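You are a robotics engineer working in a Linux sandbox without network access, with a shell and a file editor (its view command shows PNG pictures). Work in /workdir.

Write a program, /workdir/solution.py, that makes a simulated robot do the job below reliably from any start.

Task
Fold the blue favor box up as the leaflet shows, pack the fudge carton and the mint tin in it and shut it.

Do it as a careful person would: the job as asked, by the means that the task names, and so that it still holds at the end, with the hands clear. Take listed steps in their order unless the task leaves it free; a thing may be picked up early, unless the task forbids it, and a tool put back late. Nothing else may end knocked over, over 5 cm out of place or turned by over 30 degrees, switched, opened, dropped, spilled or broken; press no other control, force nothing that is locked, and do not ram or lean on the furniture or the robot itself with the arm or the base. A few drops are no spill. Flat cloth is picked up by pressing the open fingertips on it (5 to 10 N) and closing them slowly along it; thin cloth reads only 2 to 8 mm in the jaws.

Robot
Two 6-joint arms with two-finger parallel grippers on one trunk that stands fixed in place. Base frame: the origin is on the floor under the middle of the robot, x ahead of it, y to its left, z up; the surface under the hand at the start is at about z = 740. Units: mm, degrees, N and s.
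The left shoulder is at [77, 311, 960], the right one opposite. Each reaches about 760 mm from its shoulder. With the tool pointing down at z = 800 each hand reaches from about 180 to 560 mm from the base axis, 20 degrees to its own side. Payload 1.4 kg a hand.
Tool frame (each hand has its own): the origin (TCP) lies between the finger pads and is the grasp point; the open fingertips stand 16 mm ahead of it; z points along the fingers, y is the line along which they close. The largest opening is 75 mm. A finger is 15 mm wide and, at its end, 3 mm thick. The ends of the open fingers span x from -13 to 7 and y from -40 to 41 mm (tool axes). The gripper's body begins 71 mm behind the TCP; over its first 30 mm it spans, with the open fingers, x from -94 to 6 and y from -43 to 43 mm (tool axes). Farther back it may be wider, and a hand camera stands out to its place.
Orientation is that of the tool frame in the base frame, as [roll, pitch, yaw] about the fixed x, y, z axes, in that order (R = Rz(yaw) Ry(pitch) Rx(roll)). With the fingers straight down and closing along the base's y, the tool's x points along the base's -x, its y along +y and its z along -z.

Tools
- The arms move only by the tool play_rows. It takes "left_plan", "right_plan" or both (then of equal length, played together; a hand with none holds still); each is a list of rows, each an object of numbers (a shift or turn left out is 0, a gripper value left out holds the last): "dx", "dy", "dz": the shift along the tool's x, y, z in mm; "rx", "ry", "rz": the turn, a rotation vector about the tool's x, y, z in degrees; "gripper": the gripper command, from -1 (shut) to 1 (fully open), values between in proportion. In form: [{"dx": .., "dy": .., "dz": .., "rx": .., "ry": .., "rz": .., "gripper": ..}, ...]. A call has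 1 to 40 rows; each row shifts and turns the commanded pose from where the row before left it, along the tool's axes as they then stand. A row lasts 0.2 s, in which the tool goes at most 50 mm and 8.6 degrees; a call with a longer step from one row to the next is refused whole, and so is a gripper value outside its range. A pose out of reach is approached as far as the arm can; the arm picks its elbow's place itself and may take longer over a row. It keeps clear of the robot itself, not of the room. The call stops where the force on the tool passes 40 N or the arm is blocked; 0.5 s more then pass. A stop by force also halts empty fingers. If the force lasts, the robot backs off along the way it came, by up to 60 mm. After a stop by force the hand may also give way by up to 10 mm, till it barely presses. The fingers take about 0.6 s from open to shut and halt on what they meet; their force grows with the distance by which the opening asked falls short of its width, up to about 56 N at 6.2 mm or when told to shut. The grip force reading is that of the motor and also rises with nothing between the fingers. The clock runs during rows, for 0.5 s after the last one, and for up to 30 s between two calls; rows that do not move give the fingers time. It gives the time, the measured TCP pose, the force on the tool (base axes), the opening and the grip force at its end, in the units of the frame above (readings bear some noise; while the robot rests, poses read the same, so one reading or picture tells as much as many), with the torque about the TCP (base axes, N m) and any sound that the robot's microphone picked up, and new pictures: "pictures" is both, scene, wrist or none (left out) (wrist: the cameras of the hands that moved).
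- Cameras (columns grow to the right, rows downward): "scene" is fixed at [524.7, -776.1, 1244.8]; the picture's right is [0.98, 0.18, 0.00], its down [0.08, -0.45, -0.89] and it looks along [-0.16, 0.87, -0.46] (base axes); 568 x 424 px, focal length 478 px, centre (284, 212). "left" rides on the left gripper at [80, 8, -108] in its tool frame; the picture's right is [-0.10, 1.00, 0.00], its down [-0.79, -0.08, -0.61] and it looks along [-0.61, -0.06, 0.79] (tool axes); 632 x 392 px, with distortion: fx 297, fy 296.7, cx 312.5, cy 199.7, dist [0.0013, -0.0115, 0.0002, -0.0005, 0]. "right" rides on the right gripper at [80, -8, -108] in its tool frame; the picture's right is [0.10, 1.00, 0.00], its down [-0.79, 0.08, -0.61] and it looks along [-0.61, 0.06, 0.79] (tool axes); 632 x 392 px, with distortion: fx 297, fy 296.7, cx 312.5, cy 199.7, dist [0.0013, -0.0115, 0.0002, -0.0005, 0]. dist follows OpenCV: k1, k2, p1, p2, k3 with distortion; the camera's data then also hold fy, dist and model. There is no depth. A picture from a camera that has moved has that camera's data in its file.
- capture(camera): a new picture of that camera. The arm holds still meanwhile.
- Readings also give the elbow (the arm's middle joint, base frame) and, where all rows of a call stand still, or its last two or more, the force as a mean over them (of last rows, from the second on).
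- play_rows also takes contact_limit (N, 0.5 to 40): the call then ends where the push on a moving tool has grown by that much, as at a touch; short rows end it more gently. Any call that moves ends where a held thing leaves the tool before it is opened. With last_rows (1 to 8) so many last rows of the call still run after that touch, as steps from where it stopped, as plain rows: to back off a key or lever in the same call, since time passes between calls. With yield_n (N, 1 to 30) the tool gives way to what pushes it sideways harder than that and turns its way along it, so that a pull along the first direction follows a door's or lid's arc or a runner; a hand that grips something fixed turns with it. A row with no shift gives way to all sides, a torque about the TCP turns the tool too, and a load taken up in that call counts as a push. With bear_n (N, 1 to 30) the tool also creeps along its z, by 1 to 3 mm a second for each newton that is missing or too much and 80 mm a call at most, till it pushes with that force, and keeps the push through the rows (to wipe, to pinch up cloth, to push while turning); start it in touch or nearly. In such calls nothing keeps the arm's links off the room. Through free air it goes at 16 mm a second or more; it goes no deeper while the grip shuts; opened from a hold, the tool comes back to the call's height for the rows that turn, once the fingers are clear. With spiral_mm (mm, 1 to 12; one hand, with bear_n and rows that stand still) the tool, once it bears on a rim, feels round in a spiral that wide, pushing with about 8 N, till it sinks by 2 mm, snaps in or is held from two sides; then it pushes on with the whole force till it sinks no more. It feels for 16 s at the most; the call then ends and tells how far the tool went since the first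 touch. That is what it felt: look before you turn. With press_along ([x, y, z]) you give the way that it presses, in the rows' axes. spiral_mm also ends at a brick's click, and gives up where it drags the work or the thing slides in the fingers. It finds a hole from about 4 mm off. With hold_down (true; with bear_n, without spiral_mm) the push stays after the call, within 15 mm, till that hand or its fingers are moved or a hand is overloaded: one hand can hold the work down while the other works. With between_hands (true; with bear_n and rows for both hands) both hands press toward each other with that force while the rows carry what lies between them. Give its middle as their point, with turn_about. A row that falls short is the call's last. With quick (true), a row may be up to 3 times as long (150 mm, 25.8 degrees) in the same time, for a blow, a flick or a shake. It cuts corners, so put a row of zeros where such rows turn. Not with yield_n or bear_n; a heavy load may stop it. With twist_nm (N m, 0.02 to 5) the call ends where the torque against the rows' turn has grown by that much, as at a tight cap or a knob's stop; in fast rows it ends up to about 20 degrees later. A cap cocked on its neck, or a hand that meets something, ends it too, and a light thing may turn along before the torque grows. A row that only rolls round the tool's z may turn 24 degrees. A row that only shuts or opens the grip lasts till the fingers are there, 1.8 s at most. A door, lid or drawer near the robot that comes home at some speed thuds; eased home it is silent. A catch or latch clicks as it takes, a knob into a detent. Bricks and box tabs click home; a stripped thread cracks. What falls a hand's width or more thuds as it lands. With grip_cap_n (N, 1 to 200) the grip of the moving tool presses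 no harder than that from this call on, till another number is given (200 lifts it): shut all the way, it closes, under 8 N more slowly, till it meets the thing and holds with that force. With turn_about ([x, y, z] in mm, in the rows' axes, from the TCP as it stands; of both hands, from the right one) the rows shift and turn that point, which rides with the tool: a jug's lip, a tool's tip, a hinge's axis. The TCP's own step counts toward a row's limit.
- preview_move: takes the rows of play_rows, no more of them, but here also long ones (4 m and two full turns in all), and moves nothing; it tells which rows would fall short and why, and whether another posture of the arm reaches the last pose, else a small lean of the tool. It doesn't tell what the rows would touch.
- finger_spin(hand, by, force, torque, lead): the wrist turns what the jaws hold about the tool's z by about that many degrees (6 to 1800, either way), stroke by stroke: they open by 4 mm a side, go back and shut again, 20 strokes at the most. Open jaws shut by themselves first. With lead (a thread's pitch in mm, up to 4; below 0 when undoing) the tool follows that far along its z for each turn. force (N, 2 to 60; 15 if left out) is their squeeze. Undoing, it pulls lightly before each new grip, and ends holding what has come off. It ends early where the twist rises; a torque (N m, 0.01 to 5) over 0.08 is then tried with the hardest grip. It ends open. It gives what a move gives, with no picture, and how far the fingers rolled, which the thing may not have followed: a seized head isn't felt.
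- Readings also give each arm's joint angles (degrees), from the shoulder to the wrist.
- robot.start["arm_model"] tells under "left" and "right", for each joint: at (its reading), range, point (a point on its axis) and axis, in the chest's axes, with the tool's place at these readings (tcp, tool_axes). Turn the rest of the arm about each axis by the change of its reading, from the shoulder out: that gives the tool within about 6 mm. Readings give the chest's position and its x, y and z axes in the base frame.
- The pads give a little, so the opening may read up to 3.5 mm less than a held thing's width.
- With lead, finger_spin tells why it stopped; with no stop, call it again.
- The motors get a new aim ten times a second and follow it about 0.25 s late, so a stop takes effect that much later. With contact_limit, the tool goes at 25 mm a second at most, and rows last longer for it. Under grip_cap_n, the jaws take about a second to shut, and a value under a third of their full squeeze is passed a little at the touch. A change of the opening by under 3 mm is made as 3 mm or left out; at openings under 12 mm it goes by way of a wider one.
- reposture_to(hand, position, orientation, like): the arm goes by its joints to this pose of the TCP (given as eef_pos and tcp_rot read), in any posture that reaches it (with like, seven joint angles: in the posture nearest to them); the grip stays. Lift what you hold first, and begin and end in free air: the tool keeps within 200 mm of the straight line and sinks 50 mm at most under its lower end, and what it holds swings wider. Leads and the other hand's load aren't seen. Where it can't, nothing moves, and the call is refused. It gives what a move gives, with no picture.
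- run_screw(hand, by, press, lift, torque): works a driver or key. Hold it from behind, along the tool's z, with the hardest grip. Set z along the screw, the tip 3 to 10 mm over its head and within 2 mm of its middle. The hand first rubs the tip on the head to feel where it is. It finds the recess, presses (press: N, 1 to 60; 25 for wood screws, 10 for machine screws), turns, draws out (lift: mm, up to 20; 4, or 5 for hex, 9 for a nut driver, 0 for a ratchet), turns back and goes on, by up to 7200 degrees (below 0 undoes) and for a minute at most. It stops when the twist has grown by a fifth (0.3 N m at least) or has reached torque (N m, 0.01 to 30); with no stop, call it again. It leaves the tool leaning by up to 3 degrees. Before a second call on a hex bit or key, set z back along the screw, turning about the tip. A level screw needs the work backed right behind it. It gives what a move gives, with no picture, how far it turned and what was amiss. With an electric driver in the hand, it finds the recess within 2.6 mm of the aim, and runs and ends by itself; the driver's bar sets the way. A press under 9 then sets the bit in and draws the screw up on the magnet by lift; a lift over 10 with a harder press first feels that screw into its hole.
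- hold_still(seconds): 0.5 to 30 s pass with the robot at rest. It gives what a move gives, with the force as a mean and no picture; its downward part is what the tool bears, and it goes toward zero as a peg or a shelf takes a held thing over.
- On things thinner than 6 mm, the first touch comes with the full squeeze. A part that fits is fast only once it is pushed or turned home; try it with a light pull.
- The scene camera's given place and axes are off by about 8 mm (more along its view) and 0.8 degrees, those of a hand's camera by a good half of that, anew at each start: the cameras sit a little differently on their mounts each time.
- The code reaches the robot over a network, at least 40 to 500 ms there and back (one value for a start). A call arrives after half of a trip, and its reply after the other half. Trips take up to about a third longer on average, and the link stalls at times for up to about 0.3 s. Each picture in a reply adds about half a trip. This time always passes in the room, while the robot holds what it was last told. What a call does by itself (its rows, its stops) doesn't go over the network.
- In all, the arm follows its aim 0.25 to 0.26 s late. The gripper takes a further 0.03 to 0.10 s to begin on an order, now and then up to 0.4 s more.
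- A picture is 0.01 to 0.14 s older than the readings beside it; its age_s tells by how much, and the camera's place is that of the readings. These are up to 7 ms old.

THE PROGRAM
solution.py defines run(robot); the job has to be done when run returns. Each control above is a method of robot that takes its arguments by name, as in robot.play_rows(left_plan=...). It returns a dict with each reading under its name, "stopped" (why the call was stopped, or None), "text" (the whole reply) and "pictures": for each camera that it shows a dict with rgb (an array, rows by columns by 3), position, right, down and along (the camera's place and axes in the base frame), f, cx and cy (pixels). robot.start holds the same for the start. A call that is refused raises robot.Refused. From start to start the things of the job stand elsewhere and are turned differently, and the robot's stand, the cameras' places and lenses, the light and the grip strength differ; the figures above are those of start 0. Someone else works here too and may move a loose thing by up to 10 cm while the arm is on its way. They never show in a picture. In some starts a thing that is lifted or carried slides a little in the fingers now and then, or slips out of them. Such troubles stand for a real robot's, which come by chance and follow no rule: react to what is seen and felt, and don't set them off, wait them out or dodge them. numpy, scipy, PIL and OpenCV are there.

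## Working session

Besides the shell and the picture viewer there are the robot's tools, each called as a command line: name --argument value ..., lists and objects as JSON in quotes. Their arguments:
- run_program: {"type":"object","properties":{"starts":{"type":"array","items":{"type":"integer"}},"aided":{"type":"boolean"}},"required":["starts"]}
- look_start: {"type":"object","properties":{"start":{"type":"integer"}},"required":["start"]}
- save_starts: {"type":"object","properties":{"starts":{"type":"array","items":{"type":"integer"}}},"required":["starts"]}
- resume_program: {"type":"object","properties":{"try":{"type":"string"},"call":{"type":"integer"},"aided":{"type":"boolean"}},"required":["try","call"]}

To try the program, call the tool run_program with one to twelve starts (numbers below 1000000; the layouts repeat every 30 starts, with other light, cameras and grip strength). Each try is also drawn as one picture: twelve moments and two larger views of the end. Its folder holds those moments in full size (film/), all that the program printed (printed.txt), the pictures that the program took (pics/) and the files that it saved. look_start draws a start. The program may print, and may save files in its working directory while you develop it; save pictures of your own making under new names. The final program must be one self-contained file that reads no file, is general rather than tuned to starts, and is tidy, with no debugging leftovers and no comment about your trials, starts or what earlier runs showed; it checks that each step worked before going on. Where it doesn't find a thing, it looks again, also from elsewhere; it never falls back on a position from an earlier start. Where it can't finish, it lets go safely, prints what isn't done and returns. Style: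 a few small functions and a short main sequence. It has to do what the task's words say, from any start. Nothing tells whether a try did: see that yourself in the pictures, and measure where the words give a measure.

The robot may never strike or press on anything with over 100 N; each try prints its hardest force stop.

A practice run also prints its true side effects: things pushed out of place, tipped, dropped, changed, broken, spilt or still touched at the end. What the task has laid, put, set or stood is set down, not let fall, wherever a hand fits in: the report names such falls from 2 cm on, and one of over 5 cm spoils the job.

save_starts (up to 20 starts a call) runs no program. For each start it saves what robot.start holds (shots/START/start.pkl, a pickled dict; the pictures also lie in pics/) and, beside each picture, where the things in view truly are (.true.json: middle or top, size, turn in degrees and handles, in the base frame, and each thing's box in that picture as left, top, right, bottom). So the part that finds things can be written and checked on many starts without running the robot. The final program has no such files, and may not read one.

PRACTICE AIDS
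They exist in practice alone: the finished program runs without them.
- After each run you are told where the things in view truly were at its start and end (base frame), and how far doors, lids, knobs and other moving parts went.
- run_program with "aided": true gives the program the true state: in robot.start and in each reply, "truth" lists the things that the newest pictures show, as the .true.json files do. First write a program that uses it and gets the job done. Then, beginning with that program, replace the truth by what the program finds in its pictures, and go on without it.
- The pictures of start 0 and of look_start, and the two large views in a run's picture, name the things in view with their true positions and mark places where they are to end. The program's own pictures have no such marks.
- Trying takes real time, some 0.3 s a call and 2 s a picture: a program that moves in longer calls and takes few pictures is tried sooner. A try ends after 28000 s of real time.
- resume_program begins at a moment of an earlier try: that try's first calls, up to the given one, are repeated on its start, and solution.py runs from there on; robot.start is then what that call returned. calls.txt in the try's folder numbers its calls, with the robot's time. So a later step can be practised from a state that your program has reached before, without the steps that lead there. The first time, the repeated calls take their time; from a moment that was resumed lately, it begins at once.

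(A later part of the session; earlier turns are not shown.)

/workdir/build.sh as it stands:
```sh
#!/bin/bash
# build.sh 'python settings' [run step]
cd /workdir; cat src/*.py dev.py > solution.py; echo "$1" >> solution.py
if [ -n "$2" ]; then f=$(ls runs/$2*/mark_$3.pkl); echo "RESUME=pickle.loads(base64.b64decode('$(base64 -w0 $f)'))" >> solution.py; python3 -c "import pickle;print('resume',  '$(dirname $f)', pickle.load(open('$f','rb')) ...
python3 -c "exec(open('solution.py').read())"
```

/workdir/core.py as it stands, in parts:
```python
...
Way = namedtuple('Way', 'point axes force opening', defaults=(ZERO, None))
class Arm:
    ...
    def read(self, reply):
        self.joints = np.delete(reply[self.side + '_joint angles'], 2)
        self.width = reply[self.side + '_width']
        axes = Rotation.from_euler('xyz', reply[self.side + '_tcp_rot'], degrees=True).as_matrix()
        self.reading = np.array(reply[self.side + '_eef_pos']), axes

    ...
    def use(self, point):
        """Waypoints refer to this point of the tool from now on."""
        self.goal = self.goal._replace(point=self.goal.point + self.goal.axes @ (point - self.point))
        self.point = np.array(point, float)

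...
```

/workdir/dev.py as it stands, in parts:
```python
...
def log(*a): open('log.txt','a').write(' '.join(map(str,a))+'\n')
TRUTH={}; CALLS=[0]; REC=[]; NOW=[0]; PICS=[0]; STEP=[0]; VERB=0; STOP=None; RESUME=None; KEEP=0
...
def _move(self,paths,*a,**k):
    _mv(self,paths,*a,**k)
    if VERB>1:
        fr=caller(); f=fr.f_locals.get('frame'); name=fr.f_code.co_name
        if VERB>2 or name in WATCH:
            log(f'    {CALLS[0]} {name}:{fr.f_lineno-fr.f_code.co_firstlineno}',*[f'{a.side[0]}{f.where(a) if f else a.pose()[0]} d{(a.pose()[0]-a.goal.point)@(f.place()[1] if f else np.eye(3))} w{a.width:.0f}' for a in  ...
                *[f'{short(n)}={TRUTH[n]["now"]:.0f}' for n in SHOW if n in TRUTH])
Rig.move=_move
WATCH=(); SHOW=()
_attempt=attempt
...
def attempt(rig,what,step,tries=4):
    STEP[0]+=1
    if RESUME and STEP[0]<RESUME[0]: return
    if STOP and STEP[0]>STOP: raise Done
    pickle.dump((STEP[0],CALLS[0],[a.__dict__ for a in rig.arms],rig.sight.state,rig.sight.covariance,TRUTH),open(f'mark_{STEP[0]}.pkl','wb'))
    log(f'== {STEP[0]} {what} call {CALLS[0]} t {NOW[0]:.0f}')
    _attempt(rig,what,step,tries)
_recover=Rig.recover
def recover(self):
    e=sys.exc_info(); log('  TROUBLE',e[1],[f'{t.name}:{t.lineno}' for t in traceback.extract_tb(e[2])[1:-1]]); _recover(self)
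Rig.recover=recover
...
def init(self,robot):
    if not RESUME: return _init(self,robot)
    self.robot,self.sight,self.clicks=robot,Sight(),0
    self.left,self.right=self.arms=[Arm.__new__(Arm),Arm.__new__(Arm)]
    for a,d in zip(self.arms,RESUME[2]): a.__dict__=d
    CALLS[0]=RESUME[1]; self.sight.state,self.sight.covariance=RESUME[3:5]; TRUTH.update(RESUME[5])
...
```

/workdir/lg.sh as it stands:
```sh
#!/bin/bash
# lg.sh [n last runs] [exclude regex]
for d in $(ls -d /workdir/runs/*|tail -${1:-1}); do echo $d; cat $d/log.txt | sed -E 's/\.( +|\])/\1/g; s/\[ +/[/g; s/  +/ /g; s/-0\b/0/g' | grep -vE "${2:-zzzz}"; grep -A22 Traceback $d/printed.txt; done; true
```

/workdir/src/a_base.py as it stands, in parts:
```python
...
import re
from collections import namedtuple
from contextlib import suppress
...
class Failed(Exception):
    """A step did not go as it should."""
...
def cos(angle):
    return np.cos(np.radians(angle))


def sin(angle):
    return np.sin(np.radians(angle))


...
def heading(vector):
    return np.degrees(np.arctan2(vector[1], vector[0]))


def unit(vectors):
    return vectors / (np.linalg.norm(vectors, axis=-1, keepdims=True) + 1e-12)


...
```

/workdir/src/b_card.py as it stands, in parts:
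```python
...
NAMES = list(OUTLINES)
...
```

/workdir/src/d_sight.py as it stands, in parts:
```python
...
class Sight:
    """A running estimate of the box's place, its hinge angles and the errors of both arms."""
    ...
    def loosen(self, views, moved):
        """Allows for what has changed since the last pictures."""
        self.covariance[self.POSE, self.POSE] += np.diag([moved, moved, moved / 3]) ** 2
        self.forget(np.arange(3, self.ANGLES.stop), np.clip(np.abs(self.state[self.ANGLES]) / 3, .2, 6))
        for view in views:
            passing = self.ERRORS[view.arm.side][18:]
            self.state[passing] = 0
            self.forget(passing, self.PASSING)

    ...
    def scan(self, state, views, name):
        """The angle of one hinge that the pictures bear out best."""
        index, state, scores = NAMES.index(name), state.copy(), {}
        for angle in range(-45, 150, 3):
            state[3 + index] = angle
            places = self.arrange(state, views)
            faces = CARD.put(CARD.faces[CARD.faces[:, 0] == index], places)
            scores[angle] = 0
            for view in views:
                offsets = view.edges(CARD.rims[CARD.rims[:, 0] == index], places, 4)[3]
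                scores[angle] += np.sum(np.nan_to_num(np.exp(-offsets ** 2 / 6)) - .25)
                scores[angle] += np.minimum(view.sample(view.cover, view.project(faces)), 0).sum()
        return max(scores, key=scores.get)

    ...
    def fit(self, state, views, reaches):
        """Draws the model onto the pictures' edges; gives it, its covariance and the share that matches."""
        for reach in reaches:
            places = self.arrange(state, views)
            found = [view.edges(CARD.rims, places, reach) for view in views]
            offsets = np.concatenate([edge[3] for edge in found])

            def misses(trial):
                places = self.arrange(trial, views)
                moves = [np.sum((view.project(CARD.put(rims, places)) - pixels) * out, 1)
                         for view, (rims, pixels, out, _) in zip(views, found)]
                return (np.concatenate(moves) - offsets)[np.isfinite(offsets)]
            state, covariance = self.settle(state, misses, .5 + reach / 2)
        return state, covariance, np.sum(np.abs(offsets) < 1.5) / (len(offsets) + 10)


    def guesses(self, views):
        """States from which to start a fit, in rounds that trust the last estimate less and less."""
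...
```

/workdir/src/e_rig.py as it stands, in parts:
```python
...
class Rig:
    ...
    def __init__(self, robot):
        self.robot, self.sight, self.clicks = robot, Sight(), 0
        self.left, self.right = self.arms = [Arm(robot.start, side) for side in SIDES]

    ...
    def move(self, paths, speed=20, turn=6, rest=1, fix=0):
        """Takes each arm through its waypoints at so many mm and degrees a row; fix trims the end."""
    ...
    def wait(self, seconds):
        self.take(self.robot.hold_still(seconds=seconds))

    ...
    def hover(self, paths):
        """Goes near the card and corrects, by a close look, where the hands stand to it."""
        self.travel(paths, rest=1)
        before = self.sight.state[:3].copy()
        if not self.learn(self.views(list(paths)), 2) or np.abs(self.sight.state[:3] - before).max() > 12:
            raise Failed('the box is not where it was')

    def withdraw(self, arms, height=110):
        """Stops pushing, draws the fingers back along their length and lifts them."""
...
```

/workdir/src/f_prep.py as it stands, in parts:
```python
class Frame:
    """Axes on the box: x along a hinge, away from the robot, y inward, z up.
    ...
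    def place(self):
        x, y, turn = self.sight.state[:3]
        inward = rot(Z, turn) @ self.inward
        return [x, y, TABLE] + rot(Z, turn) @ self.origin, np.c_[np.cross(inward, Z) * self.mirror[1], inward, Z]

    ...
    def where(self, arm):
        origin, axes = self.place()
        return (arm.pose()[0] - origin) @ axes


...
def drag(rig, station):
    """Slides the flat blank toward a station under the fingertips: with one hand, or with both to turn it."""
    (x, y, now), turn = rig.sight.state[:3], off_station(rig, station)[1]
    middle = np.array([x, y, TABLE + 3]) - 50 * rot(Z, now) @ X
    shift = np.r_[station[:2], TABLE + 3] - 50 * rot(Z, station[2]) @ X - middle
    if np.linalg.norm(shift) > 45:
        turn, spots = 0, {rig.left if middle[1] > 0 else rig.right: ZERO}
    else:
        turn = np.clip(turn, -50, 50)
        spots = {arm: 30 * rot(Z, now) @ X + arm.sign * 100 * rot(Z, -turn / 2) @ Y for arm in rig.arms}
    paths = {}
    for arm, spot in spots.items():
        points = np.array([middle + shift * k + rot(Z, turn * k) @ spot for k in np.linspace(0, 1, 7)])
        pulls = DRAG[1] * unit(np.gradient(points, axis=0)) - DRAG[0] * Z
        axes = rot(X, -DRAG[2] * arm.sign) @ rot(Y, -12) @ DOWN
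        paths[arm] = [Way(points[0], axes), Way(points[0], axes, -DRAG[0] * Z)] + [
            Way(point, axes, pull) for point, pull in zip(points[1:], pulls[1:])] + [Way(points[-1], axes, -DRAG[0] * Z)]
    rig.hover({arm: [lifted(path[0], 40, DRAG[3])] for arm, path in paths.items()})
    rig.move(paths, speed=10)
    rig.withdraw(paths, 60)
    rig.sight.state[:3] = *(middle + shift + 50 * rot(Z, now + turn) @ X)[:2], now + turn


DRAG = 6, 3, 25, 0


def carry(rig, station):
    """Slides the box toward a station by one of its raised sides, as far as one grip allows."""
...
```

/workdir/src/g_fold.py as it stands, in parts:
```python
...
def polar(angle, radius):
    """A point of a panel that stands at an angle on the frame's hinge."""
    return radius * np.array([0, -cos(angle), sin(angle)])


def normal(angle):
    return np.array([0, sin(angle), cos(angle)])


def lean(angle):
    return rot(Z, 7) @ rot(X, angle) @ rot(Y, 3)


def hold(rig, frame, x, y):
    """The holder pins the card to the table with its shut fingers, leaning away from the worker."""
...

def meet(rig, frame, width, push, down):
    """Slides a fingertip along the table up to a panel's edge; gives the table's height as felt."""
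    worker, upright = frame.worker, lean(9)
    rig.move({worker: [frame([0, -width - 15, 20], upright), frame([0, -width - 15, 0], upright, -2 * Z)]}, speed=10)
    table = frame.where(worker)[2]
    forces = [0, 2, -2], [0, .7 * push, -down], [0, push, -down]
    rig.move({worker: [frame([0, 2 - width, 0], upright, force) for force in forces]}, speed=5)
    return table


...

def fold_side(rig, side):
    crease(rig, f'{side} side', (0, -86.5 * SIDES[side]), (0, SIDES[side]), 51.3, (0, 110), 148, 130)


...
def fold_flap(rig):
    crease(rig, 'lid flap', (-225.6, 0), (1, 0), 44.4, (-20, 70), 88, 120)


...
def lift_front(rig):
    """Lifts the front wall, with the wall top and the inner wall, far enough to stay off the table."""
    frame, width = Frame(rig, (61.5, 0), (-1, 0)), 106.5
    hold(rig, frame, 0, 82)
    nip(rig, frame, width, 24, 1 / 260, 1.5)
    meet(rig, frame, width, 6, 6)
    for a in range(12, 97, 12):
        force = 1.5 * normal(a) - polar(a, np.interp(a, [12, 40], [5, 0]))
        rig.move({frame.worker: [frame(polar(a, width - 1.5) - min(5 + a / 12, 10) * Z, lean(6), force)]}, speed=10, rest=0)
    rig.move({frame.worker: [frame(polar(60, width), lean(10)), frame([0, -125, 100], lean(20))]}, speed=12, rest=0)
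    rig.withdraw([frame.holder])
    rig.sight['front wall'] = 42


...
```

```bash
cd /workdir; ./lg.sh
```

```text
/workdir/runs/068_start13
== 1 find the blank call 0 t 0
 #10 calibrate l ok 0.87 [372 43 181] err [12 -4 -1] 2s
 #10 calibrate l ok 0.78 [368 45 181] err [8 -2 -1] 0s
 #10 calibrate l ok 0.84 [368 45 181] err [8 -2 -1] 0s
 #10 calibrate l ok 0.85 [368 44 181] err [8 -3 -1] 0s
 #10 calibrate r ok 0.81 [373 49 181] err [13 2 -1] 0s
 #10 calibrate r ok 0.88 [371 47 181] err [11 0 -1] 0s
 #10 calibrate r ok 0.81 [372 47 181] err [12 0 -1] 0s
 #10 calibrate r ok 0.83 [372 47 181] err [12 0 -1] 0s
== 2 set the mint tin aside call 10 t 14
== 3 set the fudge carton aside call 33 t 57
== 4 fold the left side call 56 t 95
 #58 step lr ok 0.86 [371 47 181] err [11 0 -1] ls=0/0 1s
 59 drag:17 l[418 50 781] d[-3 2 -2] w0 ls=0
 #60 drag l ok 0.84 [371 47 181] err [11 0 -1] 0s
 61 drag:18 l[419 4 742] d[-1 4 -1] w0 ls=0
 62 drag:19 l[410 18 802] d[0 -2 2] w0 ls=0
 #64 bring lr ok 0.87 [372 3 181] err [10 0 -1] 1s
 65 drag:17 l[430 94 781] d[-5 0 -2] w0 r[350 -90 783] d[0 -3 0] w0 ls=0
 #66 drag lr ok 0.92 [373 3 182] err [11 0 0] 1s
 67 drag:18 l[360 74 742] d[0 7 -1] w0 r[435 -114 743] d[-9 0 0] w0 ls=0
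 68 drag:19 l[348 85 800] d[-1 -2 0] w0 r[432 -132 800] d[-1 3 0] w0 ls=0
 #70 bring lr ok 0.86 [387 -19 219] err [10 -1 0] 1s
 71 drag:17 l[440 84 781] d[-5 0 -2] w0 r[358 -98 782] d[-2 -1 -1] w0 ls=0
 #72 drag lr ok 0.91 [387 -19 219] err [10 -1 0] 1s
 73 drag:18 l[380 66 743] d[2 6 0] w0 r[446 -120 743] d[-16 1 0] w0 ls=0
 74 drag:19 l[367 79 801] d[0 -3 1] w0 r[450 -138 800] d[-1 3 0] w0 ls=0
 #76 bring lr ok 0.82 [412 -33 251] err [10 -2 0] 1s
 77 drag:17 l[457 76 780] d[-3 0 -3] w0 r[374 -105 781] d[-2 0 -2] w0 ls=0
 #78 drag lr ok 0.87 [412 -32 251] err [10 -1 0] 1s
 79 drag:18 l[397 72 742] d[4 7 -1] w0 r[458 -116 743] d[-20 1 0] w0 ls=0
 80 drag:19 l[383 83 802] d[1 -3 2] w0 r[467 -133 801] d[-1 4 1] w0 ls=0
 #82 bring lr ok 0.85 [443 -29 279] err [10 -1 0] 1s
 83 drag:17 l[478 80 781] d[-5 -1 -2] w0 r[395 -101 782] d[-3 -1 -1] w0 ls=0
 #84 drag lr ok 0.89 [442 -29 279] err [9 -1 0] 1s
 85 drag:18 l[401 78 742] d[-2 2 -1] w0 r[472 -103 742] d[-16 3 -1] w0 ls=0
 86 drag:19 l[393 94 799] d[0 -2 -1] w0 r[476 -123 801] d[-1 4 1] w0 ls=0
 #88 bring lr ok 0.85 [464 -12 307] err [10 0 0] 1s
 89 drag:17 l[489 94 781] d[-5 0 -2] w0 r[405 -89 779] d[-4 -2 -4] w0 ls=0
 #90 drag lr ok 0.89 [464 -12 307] err [10 0 0] 1s
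 91 drag:18 l[409 95 743] d[1 6 0] w0 r[486 -91 743] d[-6 1 0] w0 ls=0
 92 drag:19 l[400 106 802] d[2 -4 2] w0 r[481 -109 801] d[0 4 1] w0 ls=0
 #94 bring lr ok 0.87 [472 8 345] err [8 -1 0] 1s
 95 drag:17 l[463 111 782] d[-3 -1 -1] w0 r[436 -88 780] d[-3 -2 -3] w0 ls=0
 #96 drag lr ok 0.93 [474 7 345] err [10 -2 0] 1s
 97 drag:18 l[438 103 743] d[2 4 0] w0 r[457 -98 742] d[-6 1 -1] w0 ls=0
 98 drag:19 l[427 116 801] d[1 -3 1] w0 r[453 -117 801] d[0 2 1] w0 ls=0
 #100 bring lr ok 0.87 [471 6 355] err [7 -1 0] 1s
 #102 hold lr ok 0.91 [473 6 355] err [9 -1 0] 1s
 105 nip:4 r[-6 -64 25] d[-6 2 -5] w75 ls=0
 #106 nip r ok 0.79 [474 6 355] err [10 -1 0] 0s
 107 meet:3 r[-5 -64 -1] d[-5 3 -1] w75 ls=0
 108 meet:6 r[-5 -52 -1] d[-5 -3 -1] w75 ls=0
 109 nip:6 r[-1 -39 19] d[-1 2 -9] w75 ls=22
 110 nip:10 r[-2 -85 22] d[-2 -4 -3] w44 ls=5
 111 meet:3 r[-4 -67 -1] d[-4 -1 -1] w44 ls=5
 112 meet:6 r[-3 -48 -1] d[-3 2 -1] w45 ls=5
 113 sweep:10 r[-3 -41 10] d[-3 6 0] w45 ls=18
 114 sweep:10 r[-2 -39 18] d[-2 -9 -8] w45 ls=25
 115 sweep:10 r[-2 -27 34] d[-2 -21 1] w45 ls=47
 116 sweep:10 r[-3 10 44] d[-3 -2 10] w44 ls=96
 117 sweep:10 r[-1 29 35] d[-1 -1 8] w44 ls=127
 118 sweep:13 r[-2 35 30] d[-2 2 7] w44 ls=137
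 119 sweep:13 r[-2 36 28] d[-2 3 5] w44 ls=139
 120 sweep:13 r[-2 37 27] d[-2 3 4] w44 ls=141
 121 sweep:13 r[-1 37 27] d[-1 3 4] w44 ls=141
 122 sweep:13 r[-1 37 25] d[-1 3 2] w44 ls=142
 124 sweep:21 r[-2 -50 87] d[-2 1 -3] w44 ls=85
 #127 step lr ok 0.74 [475 10 356] err [8 -1 0] ls=83/85 lfe=0/-8 lbe=0/-8 1s
END call 127 t 266.8 pics 34
```

```bash
cd /workdir; python3 - <<'E'
s=open('dev.py').read()
a="    if STOP and STEP[0]>STOP: raise Done\n"
s=s.replace(a,'').replace("    log(f'== {STEP[0]}",a+"    log(f'== {STEP[0]}")
s=s.replace("log('  TROUBLE'","log(f'  TROUBLE #{CALLS[0]}'")
s=s.replace("    _attempt(rig,what,step,tries)","    _attempt(rig,what,step,min(tries,TRIES))").replace("KEEP=0","KEEP=0; TRIES=9")
open('dev.py','w').write(s)
p='src/f_prep.py'; s=open(p).read()
s=s.replace("DRAG[1] * unit(np.gradient(points, axis=0)) - DRAG[0] * Z","4.5 * unit(np.gradient(points, axis=0)) - 6 * Z").replace("-DRAG[0] * Z","-6 * Z").replace("-DRAG[2]","-25").replace("DRAG[3]","0").replace("DRAG = 6, 3, 25, 0\n\n\n","")
open(p,'w').write(s)
p='src/d_sight.py'; s=open(p).read()
s=s.replace("np.abs(self.state[self.ANGLES]) / 3, .2, 6","np.abs(self.state[self.ANGLES]) / 2, .2, 6").replace("(len(offsets) + 10)\n\n\n","(len(offsets) + 10)\n\n")
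open(p,'w').write(s)
p='src/g_fold.py'; s=open(p).read()
s=s.replace("(0, 110), 148, 130)\n","(0, 110), 150, 130)\n    rig.sight[f'{side} front ear'] = rig.sight[f'{side} back ear'] = -12  # the base bends them back a little\n")
open(p,'w').write(s)
E
./build.sh "VERB=0; KEEP=1; TRIES=3"
```

```text
(no output)
```

run_program --starts '[22]' --aided true

```text
start 22: the program ran to its end; ended at 290 s after 117 calls; force stops 0; side effects: none; picture: runs/069_start22/film.png
truly, at the start (base frame, mm): blue favor box middle [394.0, -85.0, 741.0], turned 134.0 degrees; fudge carton middle [442.0, 228.0, 749.0], turned 127.0 degrees; blue favor box inside top [393.0, -86.0, 743.0], turned 134.0 degrees; mint tin middle [460.0, -410.0, 749.0], turned 97.0 degrees; blue favor box right side middle [316.0, -5.0, 741.0], turned to -0.0 degrees (shut 90.0, open 0.0); blue favor box right front ear middle [379.0, 56.0, 741.0], turned to -0.0 degrees (shut 90.0, open 0.0); blue favor box right back ear middle [254.0, -65.0, 741.0], turned to 0.0 degrees (shut 90.0, open 0.0); blue favor box lid middle [273.0, -203.0, 741.0], turned to -0.0 degrees (shut 90.0, open 0.0); blue favor box back wall middle [331.0, -146.0, 741.0], turned to -0.0 degrees (shut 90.0, open 0.0); blue favor box right lid wing middle [201.0, -133.0, 741.0], turned to 0.0 degrees (shut 90.0, open 0.0); blue favor box front wall middle [457.0, -24.0, 741.0], turned to -0.0 degrees (shut 90.0, open 0.0); blue favor box wall top middle [478.0, -4.0, 741.0], turned to -0.0 degrees (shut 90.0, open 0.0); blue favor box lid flap middle [217.0, -257.0, 741.0], turned to 0.0 degrees (shut 90.0, open 0.0); blue favor box left lid wing middle [340.0, -277.0, 741.0], turned to 0.0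 degrees (shut 90.0, open 0.0); blue favor box left back ear middle [410.0, -226.0, 741.0], turned to 0.0 degrees (shut 90.0, open 0.0); blue favor box inner wall middle [498.0, 15.0, 741.0], turned to -0.0 degrees (shut 90.0, open 0.0)
truly, at the end (base frame, mm): blue favor box middle [477.0, -2.0, 741.0], turned 94.0 degrees; fudge carton middle [342.0, 414.0, 749.0], turned 180.0 degrees; blue favor box inside top [475.0, -2.0, 743.0], turned 94.0 degrees; mint tin middle [460.0, -410.0, 749.0], turned 97.0 degrees; blue favor box left side middle [483.0, -92.0, 767.0], turned to 82.2 degrees (shut 90.0, open 0.0); blue favor box left back ear middle [396.0, -98.0, 767.0], turned to -1.0 degrees (shut 90.0, open 0.0); blue favor box left front ear middle [570.0, -86.0, 767.0], turned to -1.0 degrees (shut 90.0, open 0.0); blue favor box right side middle [469.0, 110.0, 742.0], turned to 0.2 degrees (shut 90.0, open 0.0); blue favor box right back ear middle [383.0, 104.0, 742.0], turned to 0.3 degrees (shut 90.0, open 0.0); blue favor box back wall middle [390.0, -8.0, 742.0], turned to 0.0 degrees (shut 90.0, open 0.0); blue favor box right front ear middle [557.0, 116.0, 742.0], turned to 0.3 degrees (shut 90.0, open 0.0); blue favor box front wall middle [564.0, 4.0, 742.0], turned to 0.1 degrees (shut 90.0, open 0.0); blue favor box wall top middle [593.0, 6.0, 742.0], turned to -0.0 degrees (shut 90.0, open 0.0); blue favor box left lid wing middle [312.0, -114.0, 742.0], turned to 0.1 degrees (shut 90.0, open 0.0); blue favor box inner wall middle [621.0, 8.0, 742.0], turned to -0.0 degrees (shut 90.0, open 0.0); blue favor box right lid wing middle [298.0, 87.0, 742.0], turned to 0.1 degrees (shut 90.0, open 0.0)
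truly, parts that move: blue favor box right side turns from 90 (shut) to 0 (open) degrees: -0 at the start, -0 to 0.3 on the way, 0.2 at the end; blue favor box right front ear turns from 90 (shut) to 0 (open) degrees: -0 at the start, -0 to 0.3 on the way, 0.3 at the end; blue favor box right back ear turns from 90 (shut) to 0 (open) degrees: 0 at the start, 0 to 0.4 on the way, 0.3 at the end; blue favor box lid turns from 90 (shut) to 0 (open) degrees: -0 at the start, -0.1 to -0 on the way, -0.1 at the end; blue favor box back wall turns from 90 (shut) to 0 (open) degrees: -0 at the start, -0 to 0.2 on the way, 0 at the end; blue favor box right lid wing turns from 90 (shut) to 0 (open) degrees: 0 at the start, 0 to 0.1 on the way, 0.1 at the end; blue favor box front wall turns from 90 (shut) to 0 (open) degrees: -0 at the start, -0 to 0.3 on the way, 0.1 at the end; blue favor box wall top turns from 90 (shut) to 0 (open) degrees: -0 at the start, -0 to -0 on the way, -0 at the end
The job is not finished: could not fold the left side.
```

```bash
cd /workdir; ./lg.sh
```

```text
/workdir/runs/069_start22
== 1 find the blank call 0 t 0
== 2 set the mint tin aside call 10 t 18
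== 3 set the fudge carton aside call 16 t 35
== 4 fold the left side call 41 t 86
 #43 step lr ok 0.83 [385 -84 44] err [-9 1 0] ls=0/0 1s
 #78 step lr ok 0.89 [467 -2 4] err [-10 1 0] ls=16/17 lbe=-5/0 1s
 #99 step lr ok 0.89 [467 0 4] err [-10 2 0] ls=39/39 lbe=-6/0 1s
END call 117 t 290.2 pics 27
```

```bash
cd /workdir; ./build.sh "VERB=2; STOP=4; TRIES=3; WATCH=('nip','sweep','meet'); SHOW=('left side',)" 069 4
```

```text
resume runs/069_start22 41
```

resume_program --try "runs/069_start22" --call 41 --aided true

```text
start 22: the program ran to its end; ended at 289 s after 75 calls; force stops 0; side effects: none; picture: runs/070_start22/film.png
truly, at the start (base frame, mm): blue favor box middle [394.0, -85.0, 741.0], turned 134.0 degrees; fudge carton middle [442.0, 228.0, 749.0], turned 127.0 degrees; blue favor box inside top [393.0, -86.0, 743.0], turned 134.0 degrees; mint tin middle [460.0, -410.0, 749.0], turned 97.0 degrees; blue favor box right side middle [316.0, -5.0, 741.0], turned to -0.0 degrees (shut 90.0, open 0.0); blue favor box right front ear middle [379.0, 56.0, 741.0], turned to -0.0 degrees (shut 90.0, open 0.0); blue favor box right back ear middle [254.0, -65.0, 741.0], turned to 0.0 degrees (shut 90.0, open 0.0); blue favor box lid middle [273.0, -203.0, 741.0], turned to -0.0 degrees (shut 90.0, open 0.0); blue favor box back wall middle [331.0, -146.0, 741.0], turned to -0.0 degrees (shut 90.0, open 0.0); blue favor box right lid wing middle [201.0, -133.0, 741.0], turned to 0.0 degrees (shut 90.0, open 0.0); blue favor box front wall middle [457.0, -24.0, 741.0], turned to -0.0 degrees (shut 90.0, open 0.0); blue favor box wall top middle [478.0, -4.0, 741.0], turned to -0.0 degrees (shut 90.0, open 0.0); blue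 favor box lid flap middle [217.0, -257.0, 741.0], turned to 0.0 degrees (shut 90.0, open 0.0); blue favor box left lid wing middle [340.0, -277.0, 741.0], turned to 0.0 degrees (shut 90.0, open 0.0); blue favor box left back ear middle [410.0, -226.0, 741.0], turned to 0.0 degrees (shut 90.0, open 0.0); blue favor box inner wall middle [498.0, 15.0, 741.0], turned to -0.0 degrees (shut 90.0, open 0.0)
truly, at the end (base frame, mm): blue favor box middle [477.0, 2.0, 742.0], turned 94.0 degrees; fudge carton middle [342.0, 414.0, 749.0], turned 180.0 degrees; blue favor box inside top [475.0, 2.0, 743.0], turned 94.0 degrees; mint tin middle [460.0, -410.0, 749.0], turned 97.0 degrees; blue favor box left side middle [483.0, -87.0, 767.0], turned to 83.1 degrees (shut 90.0, open 0.0); blue favor box left back ear middle [397.0, -94.0, 767.0], turned to -1.1 degrees (shut 90.0, open 0.0); blue favor box left front ear middle [570.0, -81.0, 767.0], turned to -1.0 degrees (shut 90.0, open 0.0); blue favor box right side middle [469.0, 114.0, 742.0], turned to 0.3 degrees (shut 90.0, open 0.0); blue favor box right back ear middle [382.0, 108.0, 742.0], turned to 0.3 degrees (shut 90.0, open 0.0); blue favor box back wall middle [390.0, -4.0, 742.0], turned to 0.0 degrees (shut 90.0, open 0.0); blue favor box right front ear middle [556.0, 120.0, 742.0], turned to 0.3 degrees (shut 90.0, open 0.0); blue favor box front wall middle [564.0, 9.0, 742.0], turned to 0.1 degrees (shut 90.0, open 0.0); blue favor box wall top middle [593.0, 11.0, 742.0], turned to -0.1 degrees (shut 90.0, open 0.0); blue favor box left lid wing middle [312.0, -110.0, 742.0], turned to 0.1 degrees (shut 90.0, open 0.0); blue favor box inner wall middle [621.0, 13.0, 742.0], turned to -0.0 degrees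 (shut 90.0, open 0.0); blue favor box right lid wing middle [298.0, 90.0, 742.0], turned to 0.0 degrees (shut 90.0, open 0.0)
truly, parts that move: blue favor box right side turns from 90 (shut) to 0 (open) degrees: -0 at the start, -0 to 0.3 on the way, 0.3 at the end; blue favor box right front ear turns from 90 (shut) to 0 (open) degrees: -0 at the start, -0 to 0.3 on the way, 0.3 at the end; blue favor box right back ear turns from 90 (shut) to 0 (open) degrees: 0 at the start, 0 to 0.4 on the way, 0.3 at the end; blue favor box lid turns from 90 (shut) to 0 (open) degrees: -0 at the start, -0.1 to -0 on the way, -0.1 at the end; blue favor box back wall turns from 90 (shut) to 0 (open) degrees: -0 at the start, -0 to 0.2 on the way, 0 at the end; blue favor box right lid wing turns from 90 (shut) to 0 (open) degrees: 0 at the start, 0 to 0 on the way, 0 at the end; blue favor box front wall turns from 90 (shut) to 0 (open) degrees: -0 at the start, -0 to 0.3 on the way, 0.1 at the end; blue favor box wall top turns from 90 (shut) to 0 (open) degrees: -0 at the start, -0.1 to -0 on the way, -0.1 at the end
The job is not finished: could not fold the left side.
```

```bash
cd /workdir; ./lg.sh 1 'drag|bring'
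```

```text
/workdir/runs/070_start22
== 4 fold the left side call 41 t 0
 #43 step lr ok 0.83 [385 -84 44] err [-9 1 0] ls=0/0 1s
 #57 hold lr ok 0.89 [467 -8 3] err [-9 2 0] 1s
 60 nip:4 r[-4 -64 21] d[-4 2 -9] w75 ls=0
 #61 nip r ok 0.86 [468 -8 3] err [-8 2 0] 0s
 62 meet:3 r[-4 -63 -4] d[-4 3 -4] w75 ls=0
 63 meet:6 r[-5 -52 -5] d[-5 -3 -5] w75 ls=0
 64 nip:6 r[-4 -41 11] d[-4 0 -16] w75 ls=16
 65 nip:10 r[0 -83 21] d[0 -2 -4] w44 ls=2
 66 meet:3 r[-3 -65 -4] d[-3 1 -4] w44 ls=2
 67 meet:6 r[-4 -47 -4] d[-4 2 -4] w44 ls=2
 68 sweep:10 r[-2 -44 6] d[-2 3 -5] w45 ls=10
 69 sweep:10 r[-2 -40 17] d[-2 -10 -9] w44 ls=24
 70 sweep:10 r[-2 -37 23] d[-2 -31 -10] w45 ls=30
 71 sweep:10 r[-2 -34 18] d[-2 -47 -12] w45 ls=26
 72 sweep:10 r[-1 -33 6] d[-1 -64 -17] w45 ls=12
 73 sweep:13 r[-1 -33 -3] d[-1 -68 -22] w45 ls=2
 75 sweep:21 r[-1 -51 86] d[-1 1 -4] w44 ls=16
 #78 step lr ok 0.89 [467 -1 4] err [-10 1 0] ls=14/16 lbe=-5/0 1s
 #80 hold lr ok 0.82 [467 0 4] err [-10 2 0] lbe=-4/0 1s
 #84 crease r ok 0.70 [468 -2 4] err [-9 0 0] 0s
 85 meet:3 r[-3 -67 -5] d[-3 -1 -5] w44 ls=9
 86 meet:6 r[-3 -50 -5] d[-3 -1 -5] w44 ls=12
 87 sweep:10 r[-2 -40 11] d[-2 7 0] w44 ls=27
 88 sweep:10 r[-3 -35 19] d[-3 -5 -7] w44 ls=40
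 89 sweep:10 r[-3 -26 27] d[-3 -20 -6] w45 ls=53
 90 sweep:10 r[-3 -15 27] d[-3 -28 -3] w45 ls=60
 91 sweep:10 r[-3 -23 18] d[-3 -54 -5] w45 ls=44
 92 sweep:13 r[-4 -22 17] d[-4 -57 -1] w45 ls=45
 93 sweep:13 r[-3 -26 -4] d[-3 -61 -23] w45 ls=26
 95 sweep:21 r[-2 -51 86] d[-2 0 -4] w44 ls=37
 #98 step lr ok 0.89 [467 4 4] err [-10 2 0] ls=36/37 lbe=-6/0 1s
 #100 hold lr ok 0.81 [466 4 4] err [-11 2 0] lbe=-5/0 1s
 #104 crease r ok 0.65 [468 3 4] err [-9 1 0] 0s
 105 meet:3 r[0 -68 -3] d[0 -2 -3] w44 ls=12
 106 meet:6 r[-1 -47 -6] d[-1 3 -6] w44 ls=23
 107 sweep:10 r[0 -29 14] d[0 18 4] w44 ls=50
 108 sweep:10 r[2 -19 24] d[2 11 -2] w44 ls=64
 109 sweep:10 r[1 -3 28] d[1 3 -5] w44 ls=82
 110 sweep:10 r[1 12 29] d[1 -1 -2] w44 ls=104
 111 sweep:10 r[0 27 19] d[0 -3 -4] w44 ls=135
 112 sweep:13 r[0 28 19] d[0 -7 -1] w44 ls=136
 113 sweep:13 r[0 29 17] d[0 -5 -3] w44 ls=139
 115 sweep:21 r[-1 -51 87] d[-1 1 -3] w44 ls=83
END call 116 t 289.0 pics 13
```

```bash
cd /workdir; python3 - <<'E'
p='src/g_fold.py'; s=open(p).read()
a=s.index("def meet("); b=s.index("def fold_side")
s=s[:a]+'''def meet(rig, frame, width, push):
    """Slides a fingertip along the table up to a panel's edge; gives the table's height as felt."""
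    worker, upright = frame.worker, lean(9)
    rig.move({worker: [frame([0, -width - 15, 20], upright), frame([0, -width - 15, 0], upright, -3 * Z)]}, speed=10)
    table = frame.where(worker)[2]
    forces = [0, 2, -2], [0, .7 * push, -6], [0, push, -6]
    rig.move({worker: [frame([0, 2 - width, table], upright, force) for force in forces]}, speed=5)
    return table


def lift(rig, frame, width, drop, top, stance):
    """Follows a panel's edge, which sticks to the pad, up its arc; drop is the edge's height over the fingertip.

    For each angle, stance gives the finger's lean and the forces along and across the panel."""
    worker, aim = frame.worker, frame.where(frame.worker)
    for _ in range(20):
        point = frame.where(worker) * [0, 1, 1]
        angle = heading([-point[1], point[2] + drop])
        if angle > top - 3:
            return angle
        if np.linalg.norm(point + drop * Z) < .6 * width:
            break
        ahead = min(top, angle + 700 / width)
        lag = np.clip((aim - point) @ normal(angle), -10, 25)
        aim = point + polar(ahead, width) - polar(angle, width) + lag * normal(ahead)
        tilt, along, across = stance(ahead)
        rig.move({worker: [frame(aim, lean(tilt), across * normal(ahead) - polar(ahead, along))]}, speed=6, rest=0)
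    raise Failed('the panel slipped off the finger')


def nip(rig, frame, width, top, force):
    """Lifts a flat panel by the friction of a pad on its edge, far enough for it to stay off the table."""
    worker = frame.worker
    worker.use(frame.mirror * [-2, -37.5, 16])
    rig.hover({worker: [frame([0, -width - 15, 100], lean(9), opening=75), frame([0, -width - 15, 30], lean(9))]})
    lift(rig, frame, width, -meet(rig, frame, width, 8), top, lambda angle: (9 - .35 * angle, 8, force))
    rig.wait(2)
    worker.use(frame.mirror * [-2, -22, 16])
    away = Way(worker.goal.point + frame.place()[1] @ polar(top, 4), worker.goal.axes)
    rig.move({worker: [away, frame([0, -width - 30, 25], lean(9), opening=44)]}, speed=10, rest=0)


def reach_under(rig, frame, width, rest, top, force):
    """Raises a panel that stands at the angle rest to the angle top; gives the table's height as felt."""
    frame.worker.use(frame.mirror * [-2, -22, 16])
    rig.hover({frame.worker: [frame([0, -width - 30, z], lean(9), opening=44) for z in (60, 25)]})
    table = meet(rig, frame, width * cos(rest), 6)
    lift(rig, frame, width, width * sin(rest) - table, top, lambda angle: (4, np.interp(angle, [30, 75], [6, 0]), force))
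    return table


def overbend(rig, frame, width, table, top, moment):
    """Bends a steep panel over to the angle top, holds it there and eases off."""
    worker, hinge, more = frame.worker, (table + 3) * Z, 0

    def at(angle):
        reach = width - np.interp(angle, [110, 150], [18, 11])
        return frame(hinge + polar(angle, reach), lean(np.interp(angle, [60, 150], [4, 28])),
                     normal(angle) * moment / reach - more * Z)
    rig.move({worker: [at(angle) for angle in np.linspace(82, top - 8, 7)]}, speed=6, rest=0)
    for _ in range(7):
        rig.move({worker: [at(top)]}, rest=3)
        _, y, z = frame.where(worker) - hinge
        short = top - heading([-y, z]) % 360
        if short < 1.5:
            break
        more += min(4, .3 * short)
    rig.wait(8)
    back = [frame(polar(angle, width - 10), lean(20)) for angle in np.linspace(top, 55, 5)]
    rig.move({worker: back + [frame([0, -width, 90], lean(20))]}, speed=10)


def crease(rig, name, hinge, inward, width, pin, top, moment):
    """Folds up a panel that lies on the table; one that fell just short before is bent farther."""
    frame, rest = Frame(rig, hinge, inward), rig.sight[name]
    if rest > .45 * top:
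        rig.extra[name] += max(3, top - (rest + 3) / .6)
    hold(rig, frame, *pin)
    if rest < 8:
        nip(rig, frame, width, 36, moment / width)
        rest = rig.sight[name] = 11
    table = reach_under(rig, frame, width, rest, 72, moment / width)
    overbend(rig, frame, width, table, top + rig.extra[name], moment)
    rig.withdraw([frame.holder])
    rig.sight[name] = .6 * top


'''+s[b:]
a=s.index("    nip(rig, frame, width, 24,"); b=s.index("    rig.move({frame.worker: [frame(polar(60, width)")
s=s[:a]+'''    nip(rig, frame, width, 24, 1.5)
    rig.sight['front wall'] = 5
    reach_under(rig, frame, width, 5, 92, 1.5)
'''+s[b:]
s=s.replace("(0, 110), 150, 130)","(0, 110), 153, 130)").replace("(-20, 70), 88, 120","(-20, 70), 90, 120")
open(p,'w').write(s)
p='src/e_rig.py'; s=open(p).read()
s=s.replace("self.robot, self.sight, self.clicks = robot, Sight(), 0","self.robot, self.sight, self.clicks, self.extra = robot, Sight(), 0, Counter()")
open(p,'w').write(s)
p='src/a_base.py'; s=open(p).read()
s=s.replace("import namedtuple","import Counter, namedtuple"); open(p,'w').write(s)
s=open('dev.py').read().replace("self.clicks=robot,Sight(),0","self.clicks,self.extra=robot,Sight(),0,Counter()"); open('dev.py','w').write(s)
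E
./build.sh "VERB=2; STOP=5; TRIES=3; WATCH=('nip','lift','overbend','meet'); SHOW=('left side','right side')" 069 4
```

```text
resume runs/069_start22 41
```

resume_program --try "runs/069_start22" --call 41 --aided true

```text
start 22: the program ran to its end; ended at 290 s after 85 calls; force stops 0; side effects: none; picture: runs/071_start22/film.png
truly, at the start (base frame, mm): blue favor box middle [394.0, -85.0, 741.0], turned 134.0 degrees; fudge carton middle [442.0, 228.0, 749.0], turned 127.0 degrees; blue favor box inside top [393.0, -86.0, 743.0], turned 134.0 degrees; mint tin middle [460.0, -410.0, 749.0], turned 97.0 degrees; blue favor box right side middle [316.0, -5.0, 741.0], turned to -0.0 degrees (shut 90.0, open 0.0); blue favor box right front ear middle [379.0, 56.0, 741.0], turned to -0.0 degrees (shut 90.0, open 0.0); blue favor box right back ear middle [254.0, -65.0, 741.0], turned to 0.0 degrees (shut 90.0, open 0.0); blue favor box lid middle [273.0, -203.0, 741.0], turned to -0.0 degrees (shut 90.0, open 0.0); blue favor box back wall middle [331.0, -146.0, 741.0], turned to -0.0 degrees (shut 90.0, open 0.0); blue favor box right lid wing middle [201.0, -133.0, 741.0], turned to 0.0 degrees (shut 90.0, open 0.0); blue favor box front wall middle [457.0, -24.0, 741.0], turned to -0.0 degrees (shut 90.0, open 0.0); blue favor box wall top middle [478.0, -4.0, 741.0], turned to -0.0 degrees (shut 90.0, open 0.0); blue favor box lid flap middle [217.0, -257.0, 741.0], turned to 0.0 degrees (shut 90.0, open 0.0); blue favor box left lid wing middle [340.0, -277.0, 741.0], turned to 0.0 degrees (shut 90.0, open 0.0); blue favor box left back ear middle [410.0, -226.0, 741.0], turned to 0.0 degrees (shut 90.0, open 0.0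); blue favor box inner wall middle [498.0, 15.0, 741.0], turned to -0.0 degrees (shut 90.0, open 0.0)
truly, at the end (base frame, mm): blue favor box middle [478.0, -7.0, 741.0], turned 92.0 degrees; fudge carton middle [342.0, 414.0, 749.0], turned 180.0 degrees; blue favor box inside top [477.0, -7.0, 743.0], turned 92.0 degrees; mint tin middle [460.0, -410.0, 749.0], turned 97.0 degrees; blue favor box left back ear middle [396.0, -106.0, 766.0], turned to -13.2 degrees (shut 90.0, open 0.0); blue favor box right back ear middle [393.0, 91.0, 768.0], turned to -34.7 degrees (shut 90.0, open 0.0); blue favor box left side middle [482.0, -96.0, 767.0], turned to 84.0 degrees (shut 90.0, open 0.0); blue favor box right side middle [475.0, 78.0, 767.0], turned to 92.9 degrees (shut 90.0, open 0.0); blue favor box left lid wing middle [310.0, -115.0, 742.0], turned to 0.1 degrees (shut 90.0, open 0.0); blue favor box right front ear middle [557.0, 98.0, 768.0], turned to -33.4 degrees (shut 90.0, open 0.0); blue favor box right lid wing middle [302.0, 87.0, 742.0], turned to 0.0 degrees (shut 90.0, open 0.0); blue favor box back wall middle [391.0, -11.0, 742.0], turned to 0.0 degrees (shut 90.0, open 0.0); blue favor box left front ear middle [569.0, -98.0, 766.0], turned to -10.0 degrees (shut 90.0, open 0.0); blue favor box lid middle [309.0, -14.0, 742.0], turned to -0.0 degrees (shut 90.0, open 0.0); blue favor box front wall middle [566.0, -3.0, 742.0], turned to 0.1 degrees (shut 90.0, open 0.0); blue favor box lid flap middle [232.0, -17.0, 742.0], turned to -0.0 degrees (shut 90.0, open 0.0)
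truly, parts that move: blue favor box right side turns from 90 (shut) to 0 (open) degrees: -0 at the start, -0 to 157 on the way, 92.9 at the end; blue favor box right front ear turns from 90 (shut) to 0 (open) degrees: -0 at the start, -62.6 to 0.2 on the way, -33.4 at the end; blue favor box right back ear turns from 90 (shut) to 0 (open) degrees: 0 at the start, -65.8 to 0.3 on the way, -34.7 at the end; blue favor box lid turns from 90 (shut) to 0 (open) degrees: -0 at the start, -0.1 to -0 on the way, -0 at the end; blue favor box back wall turns from 90 (shut) to 0 (open) degrees: -0 at the start, -0 to 0.1 on the way, 0 at the end; blue favor box right lid wing turns from 90 (shut) to 0 (open) degrees: 0 at the start, 0 to 0 on the way, 0 at the end; blue favor box front wall turns from 90 (shut) to 0 (open) degrees: -0 at the start, -0 to 0.1 on the way, 0.1 at the end; blue favor box wall top turns from 90 (shut) to 0 (open) degrees: -0 at the start, -0 to -0 on the way, 0 at the end
```

```bash
cd /workdir; ./lg.sh 1 'drag|bring'
```

```text
/workdir/runs/071_start22
== 4 fold the left side call 41 t 0
 #43 step lr ok 0.83 [385 -85 44] err [-9 0 0] ls=0/0 1s
 #57 hold lr ok 0.89 [467 -8 2] err [-10 2 0] 1s
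 60 nip:4 r[-5 -64 21] d[-5 2 -9] w75 ls=0 rs=0
 #61 nip r ok 0.85 [468 -8 2] err [-9 2 0] 0s
 62 meet:3 r[-4 -63 -4] d[-4 3 -4] w75 ls=0 rs=0
 63 meet:6 r[-5 -52 -5] d[-5 -3 -1] w75 ls=0 rs=0
 64 lift:16 r[-6 -45 0] d[-6 6 -7] w75 ls=4 rs=0
 65 lift:16 r[-4 -42 10] d[-4 -1 -9] w75 ls=14 rs=0
 66 lift:16 r[-4 -37 18] d[-4 -5 -10] w75 ls=24 rs=0
 67 lift:16 r[-4 -35 22] d[-4 -7 -9] w75 ls=30 rs=0
 69 nip:9 r[1 -82 22] d[1 0 -3] w44 ls=12 rs=0
 #71 reach_under r ok 0.74 [468 -7 2] err [-10 0 0] 0s
 72 meet:3 r[-6 -63 -5] d[-6 2 -5] w44 ls=11 rs=0
 73 meet:6 r[-5 -57 -5] d[-5 -8 0] w44 ls=11 rs=0
 74 lift:16 r[-5 -44 2] d[-5 9 -4] w44 ls=15 rs=0
 75 lift:16 r[-6 -41 9] d[-6 -3 -5] w44 ls=25 rs=0
 76 lift:16 r[-6 -38 15] d[-6 -8 -8] w44 ls=33 rs=0
 77 lift:16 r[-6 -31 24] d[-6 -10 -6] w44 ls=47 rs=0
 78 lift:16 r[-5 -13 36] d[-5 -2 0] w44 ls=72 rs=0
 79 overbend:8 r[-6 30 22] d[-6 -2 2] w44 ls=136 rs=0
 80 overbend:10 r[-6 31 20] d[-6 -5 4] w44 ls=139 rs=0
 81 overbend:10 r[-6 32 19] d[-6 -3 2] w44 ls=142 rs=0
 82 overbend:10 r[-6 33 18] d[-6 -3 1] w43 ls=143 rs=0
 83 overbend:10 r[-6 33 17] d[-6 -3 0] w43 ls=144 rs=0
 84 overbend:10 r[-6 33 16] d[-6 -3 -1] w43 ls=146 rs=0
 86 overbend:18 r[-1 -50 86] d[-1 1 -4] w44 ls=88 rs=0
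 #89 step lr ok 0.93 [469 -5 2] err [-9 2 0] ls=87/88 1s
== 5 fold the right side call 89 t 205
 #91 step lr ok 0.93 [468 -6 2] err [-10 1 0] rs=-1/0 1s
 #93 hold rl ok 0.90 [468 -6 2] err [-10 1 0] 1s
 96 nip:4 l[-4 -66 24] d[-4 0 -6] w75 ls=85 rs=0
 #97 nip l ok 0.76 [468 -5 2] err [-10 1 0] 0s
 98 meet:3 l[-3 -66 -2] d[-3 1 -2] w74 ls=85 rs=0
 99 meet:6 l[-4 -57 -2] d[-4 -8 0] w75 ls=85 rs=0
 100 lift:16 l[-4 -46 1] d[-4 10 -8] w75 ls=85 rs=4
 101 lift:16 l[-4 -44 12] d[-4 -2 -9] w75 ls=85 rs=15
 102 lift:16 l[-5 -41 18] d[-5 -7 -13] w75 ls=85 rs=23
 103 lift:16 l[-4 -35 28] d[-4 -7 -9] w75 ls=85 rs=37
 105 nip:9 l[0 -83 22] d[0 -2 -3] w44 ls=85 rs=16
 #107 reach_under l ok 0.75 [469 -6 2] err [-9 1 0] 0s
 108 meet:3 l[-5 -69 -2] d[-5 -3 -2] w44 ls=85 rs=8
 109 meet:6 l[-5 -56 -3] d[-5 -7 0] w45 ls=85 rs=13
 110 lift:16 l[-5 -45 4] d[-5 7 -5] w45 ls=85 rs=19
 111 lift:16 l[-5 -41 13] d[-5 -2 -4] w45 ls=85 rs=31
 112 lift:16 l[-6 -38 19] d[-6 -7 -7] w45 ls=85 rs=39
 113 lift:16 l[-5 -28 29] d[-5 -7 -5] w45 ls=84 rs=55
 114 lift:16 l[-5 -17 35] d[-5 -8 -2] w44 ls=84 rs=71
 115 overbend:8 l[-6 29 25] d[-6 -4 2] w44 ls=84 rs=136
 116 overbend:10 l[-6 30 24] d[-6 -6 5] w44 ls=84 rs=140
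 117 overbend:10 l[-6 31 22] d[-6 -5 3] w44 ls=84 rs=142
 118 overbend:10 l[-6 31 20] d[-6 -5 1] w44 ls=84 rs=144
 119 overbend:10 l[-6 32 19] d[-6 -4 0] w44 ls=84 rs=146
 120 overbend:10 l[-6 32 18] d[-6 -4 -1] w44 ls=84 rs=147
 121 overbend:10 l[-6 32 18] d[-6 -4 -1] w44 ls=84 rs=148
 123 overbend:18 l[-3 -50 86] d[-3 2 -4] w44 ls=84 rs=93
 #126 step lr ok 0.77 [469 -6 2] err [-9 1 0] rs=91/93 rfe=-19/-33 rbe=-13/-35 1s
END call 126 t 289.5 pics 14
```

```bash
cd /workdir; python3 - <<'E'
p='src/g_fold.py'; s=open(p).read()
s=s.replace("forces = [0, 2, -2], [0, .7 * push, -6], [0, push, -6]","forces = [0, .6 * push, -2], [0, push, -3], [0, push, -3], [0, push, -6]")
s=s.replace("(0, 110), 153, 130)","(0, 100), 152, 130)")
open(p,'w').write(s)
p='src/d_sight.py'; s=open(p).read()
s=s.replace("range(-45, 150, 3)","range(-54, 150, 3)"); open(p,'w').write(s)
E
./build.sh "VERB=2; STOP=9; KEEP=1; TRIES=2; WATCH=('fold_ear','nip','lift','meet','roll_front','lift_front'); SHOW=('left side','right side','left front ear','right front ear','front wall','wall top','inner wall')" 071 6
python3 - <<'E'
s=open('/workdir/dev.py').read()
s=s.replace("""*[f'{short(n)}={TRUTH[n]["now"]:.0f}' for n in SHOW if n in TRUTH])""","""*[f'{short(n)}={TRUTH[n]["now"]:.0f}' for n in SHOW if n in TRUTH and changed(n)])""")
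s=s.replace("WATCH=(); SHOW=()","""WATCH=(); SHOW=NAMES[1:]; LAST={}
def changed(n):
    v=TRUTH[n].get('now',0)
    if abs(v-LAST.get(n,0))<1.5: return False
    LAST[n]=v; return True""")
open('/workdir/dev.py','w').write(s)
E
./build.sh "VERB=2; STOP=9; KEEP=1; TRIES=2; WATCH=('fold_ear','nip','lift','meet','roll_front','lift_front')" 071 6
```

```text
resume runs/071_start22 126
resume runs/071_start22 126
```

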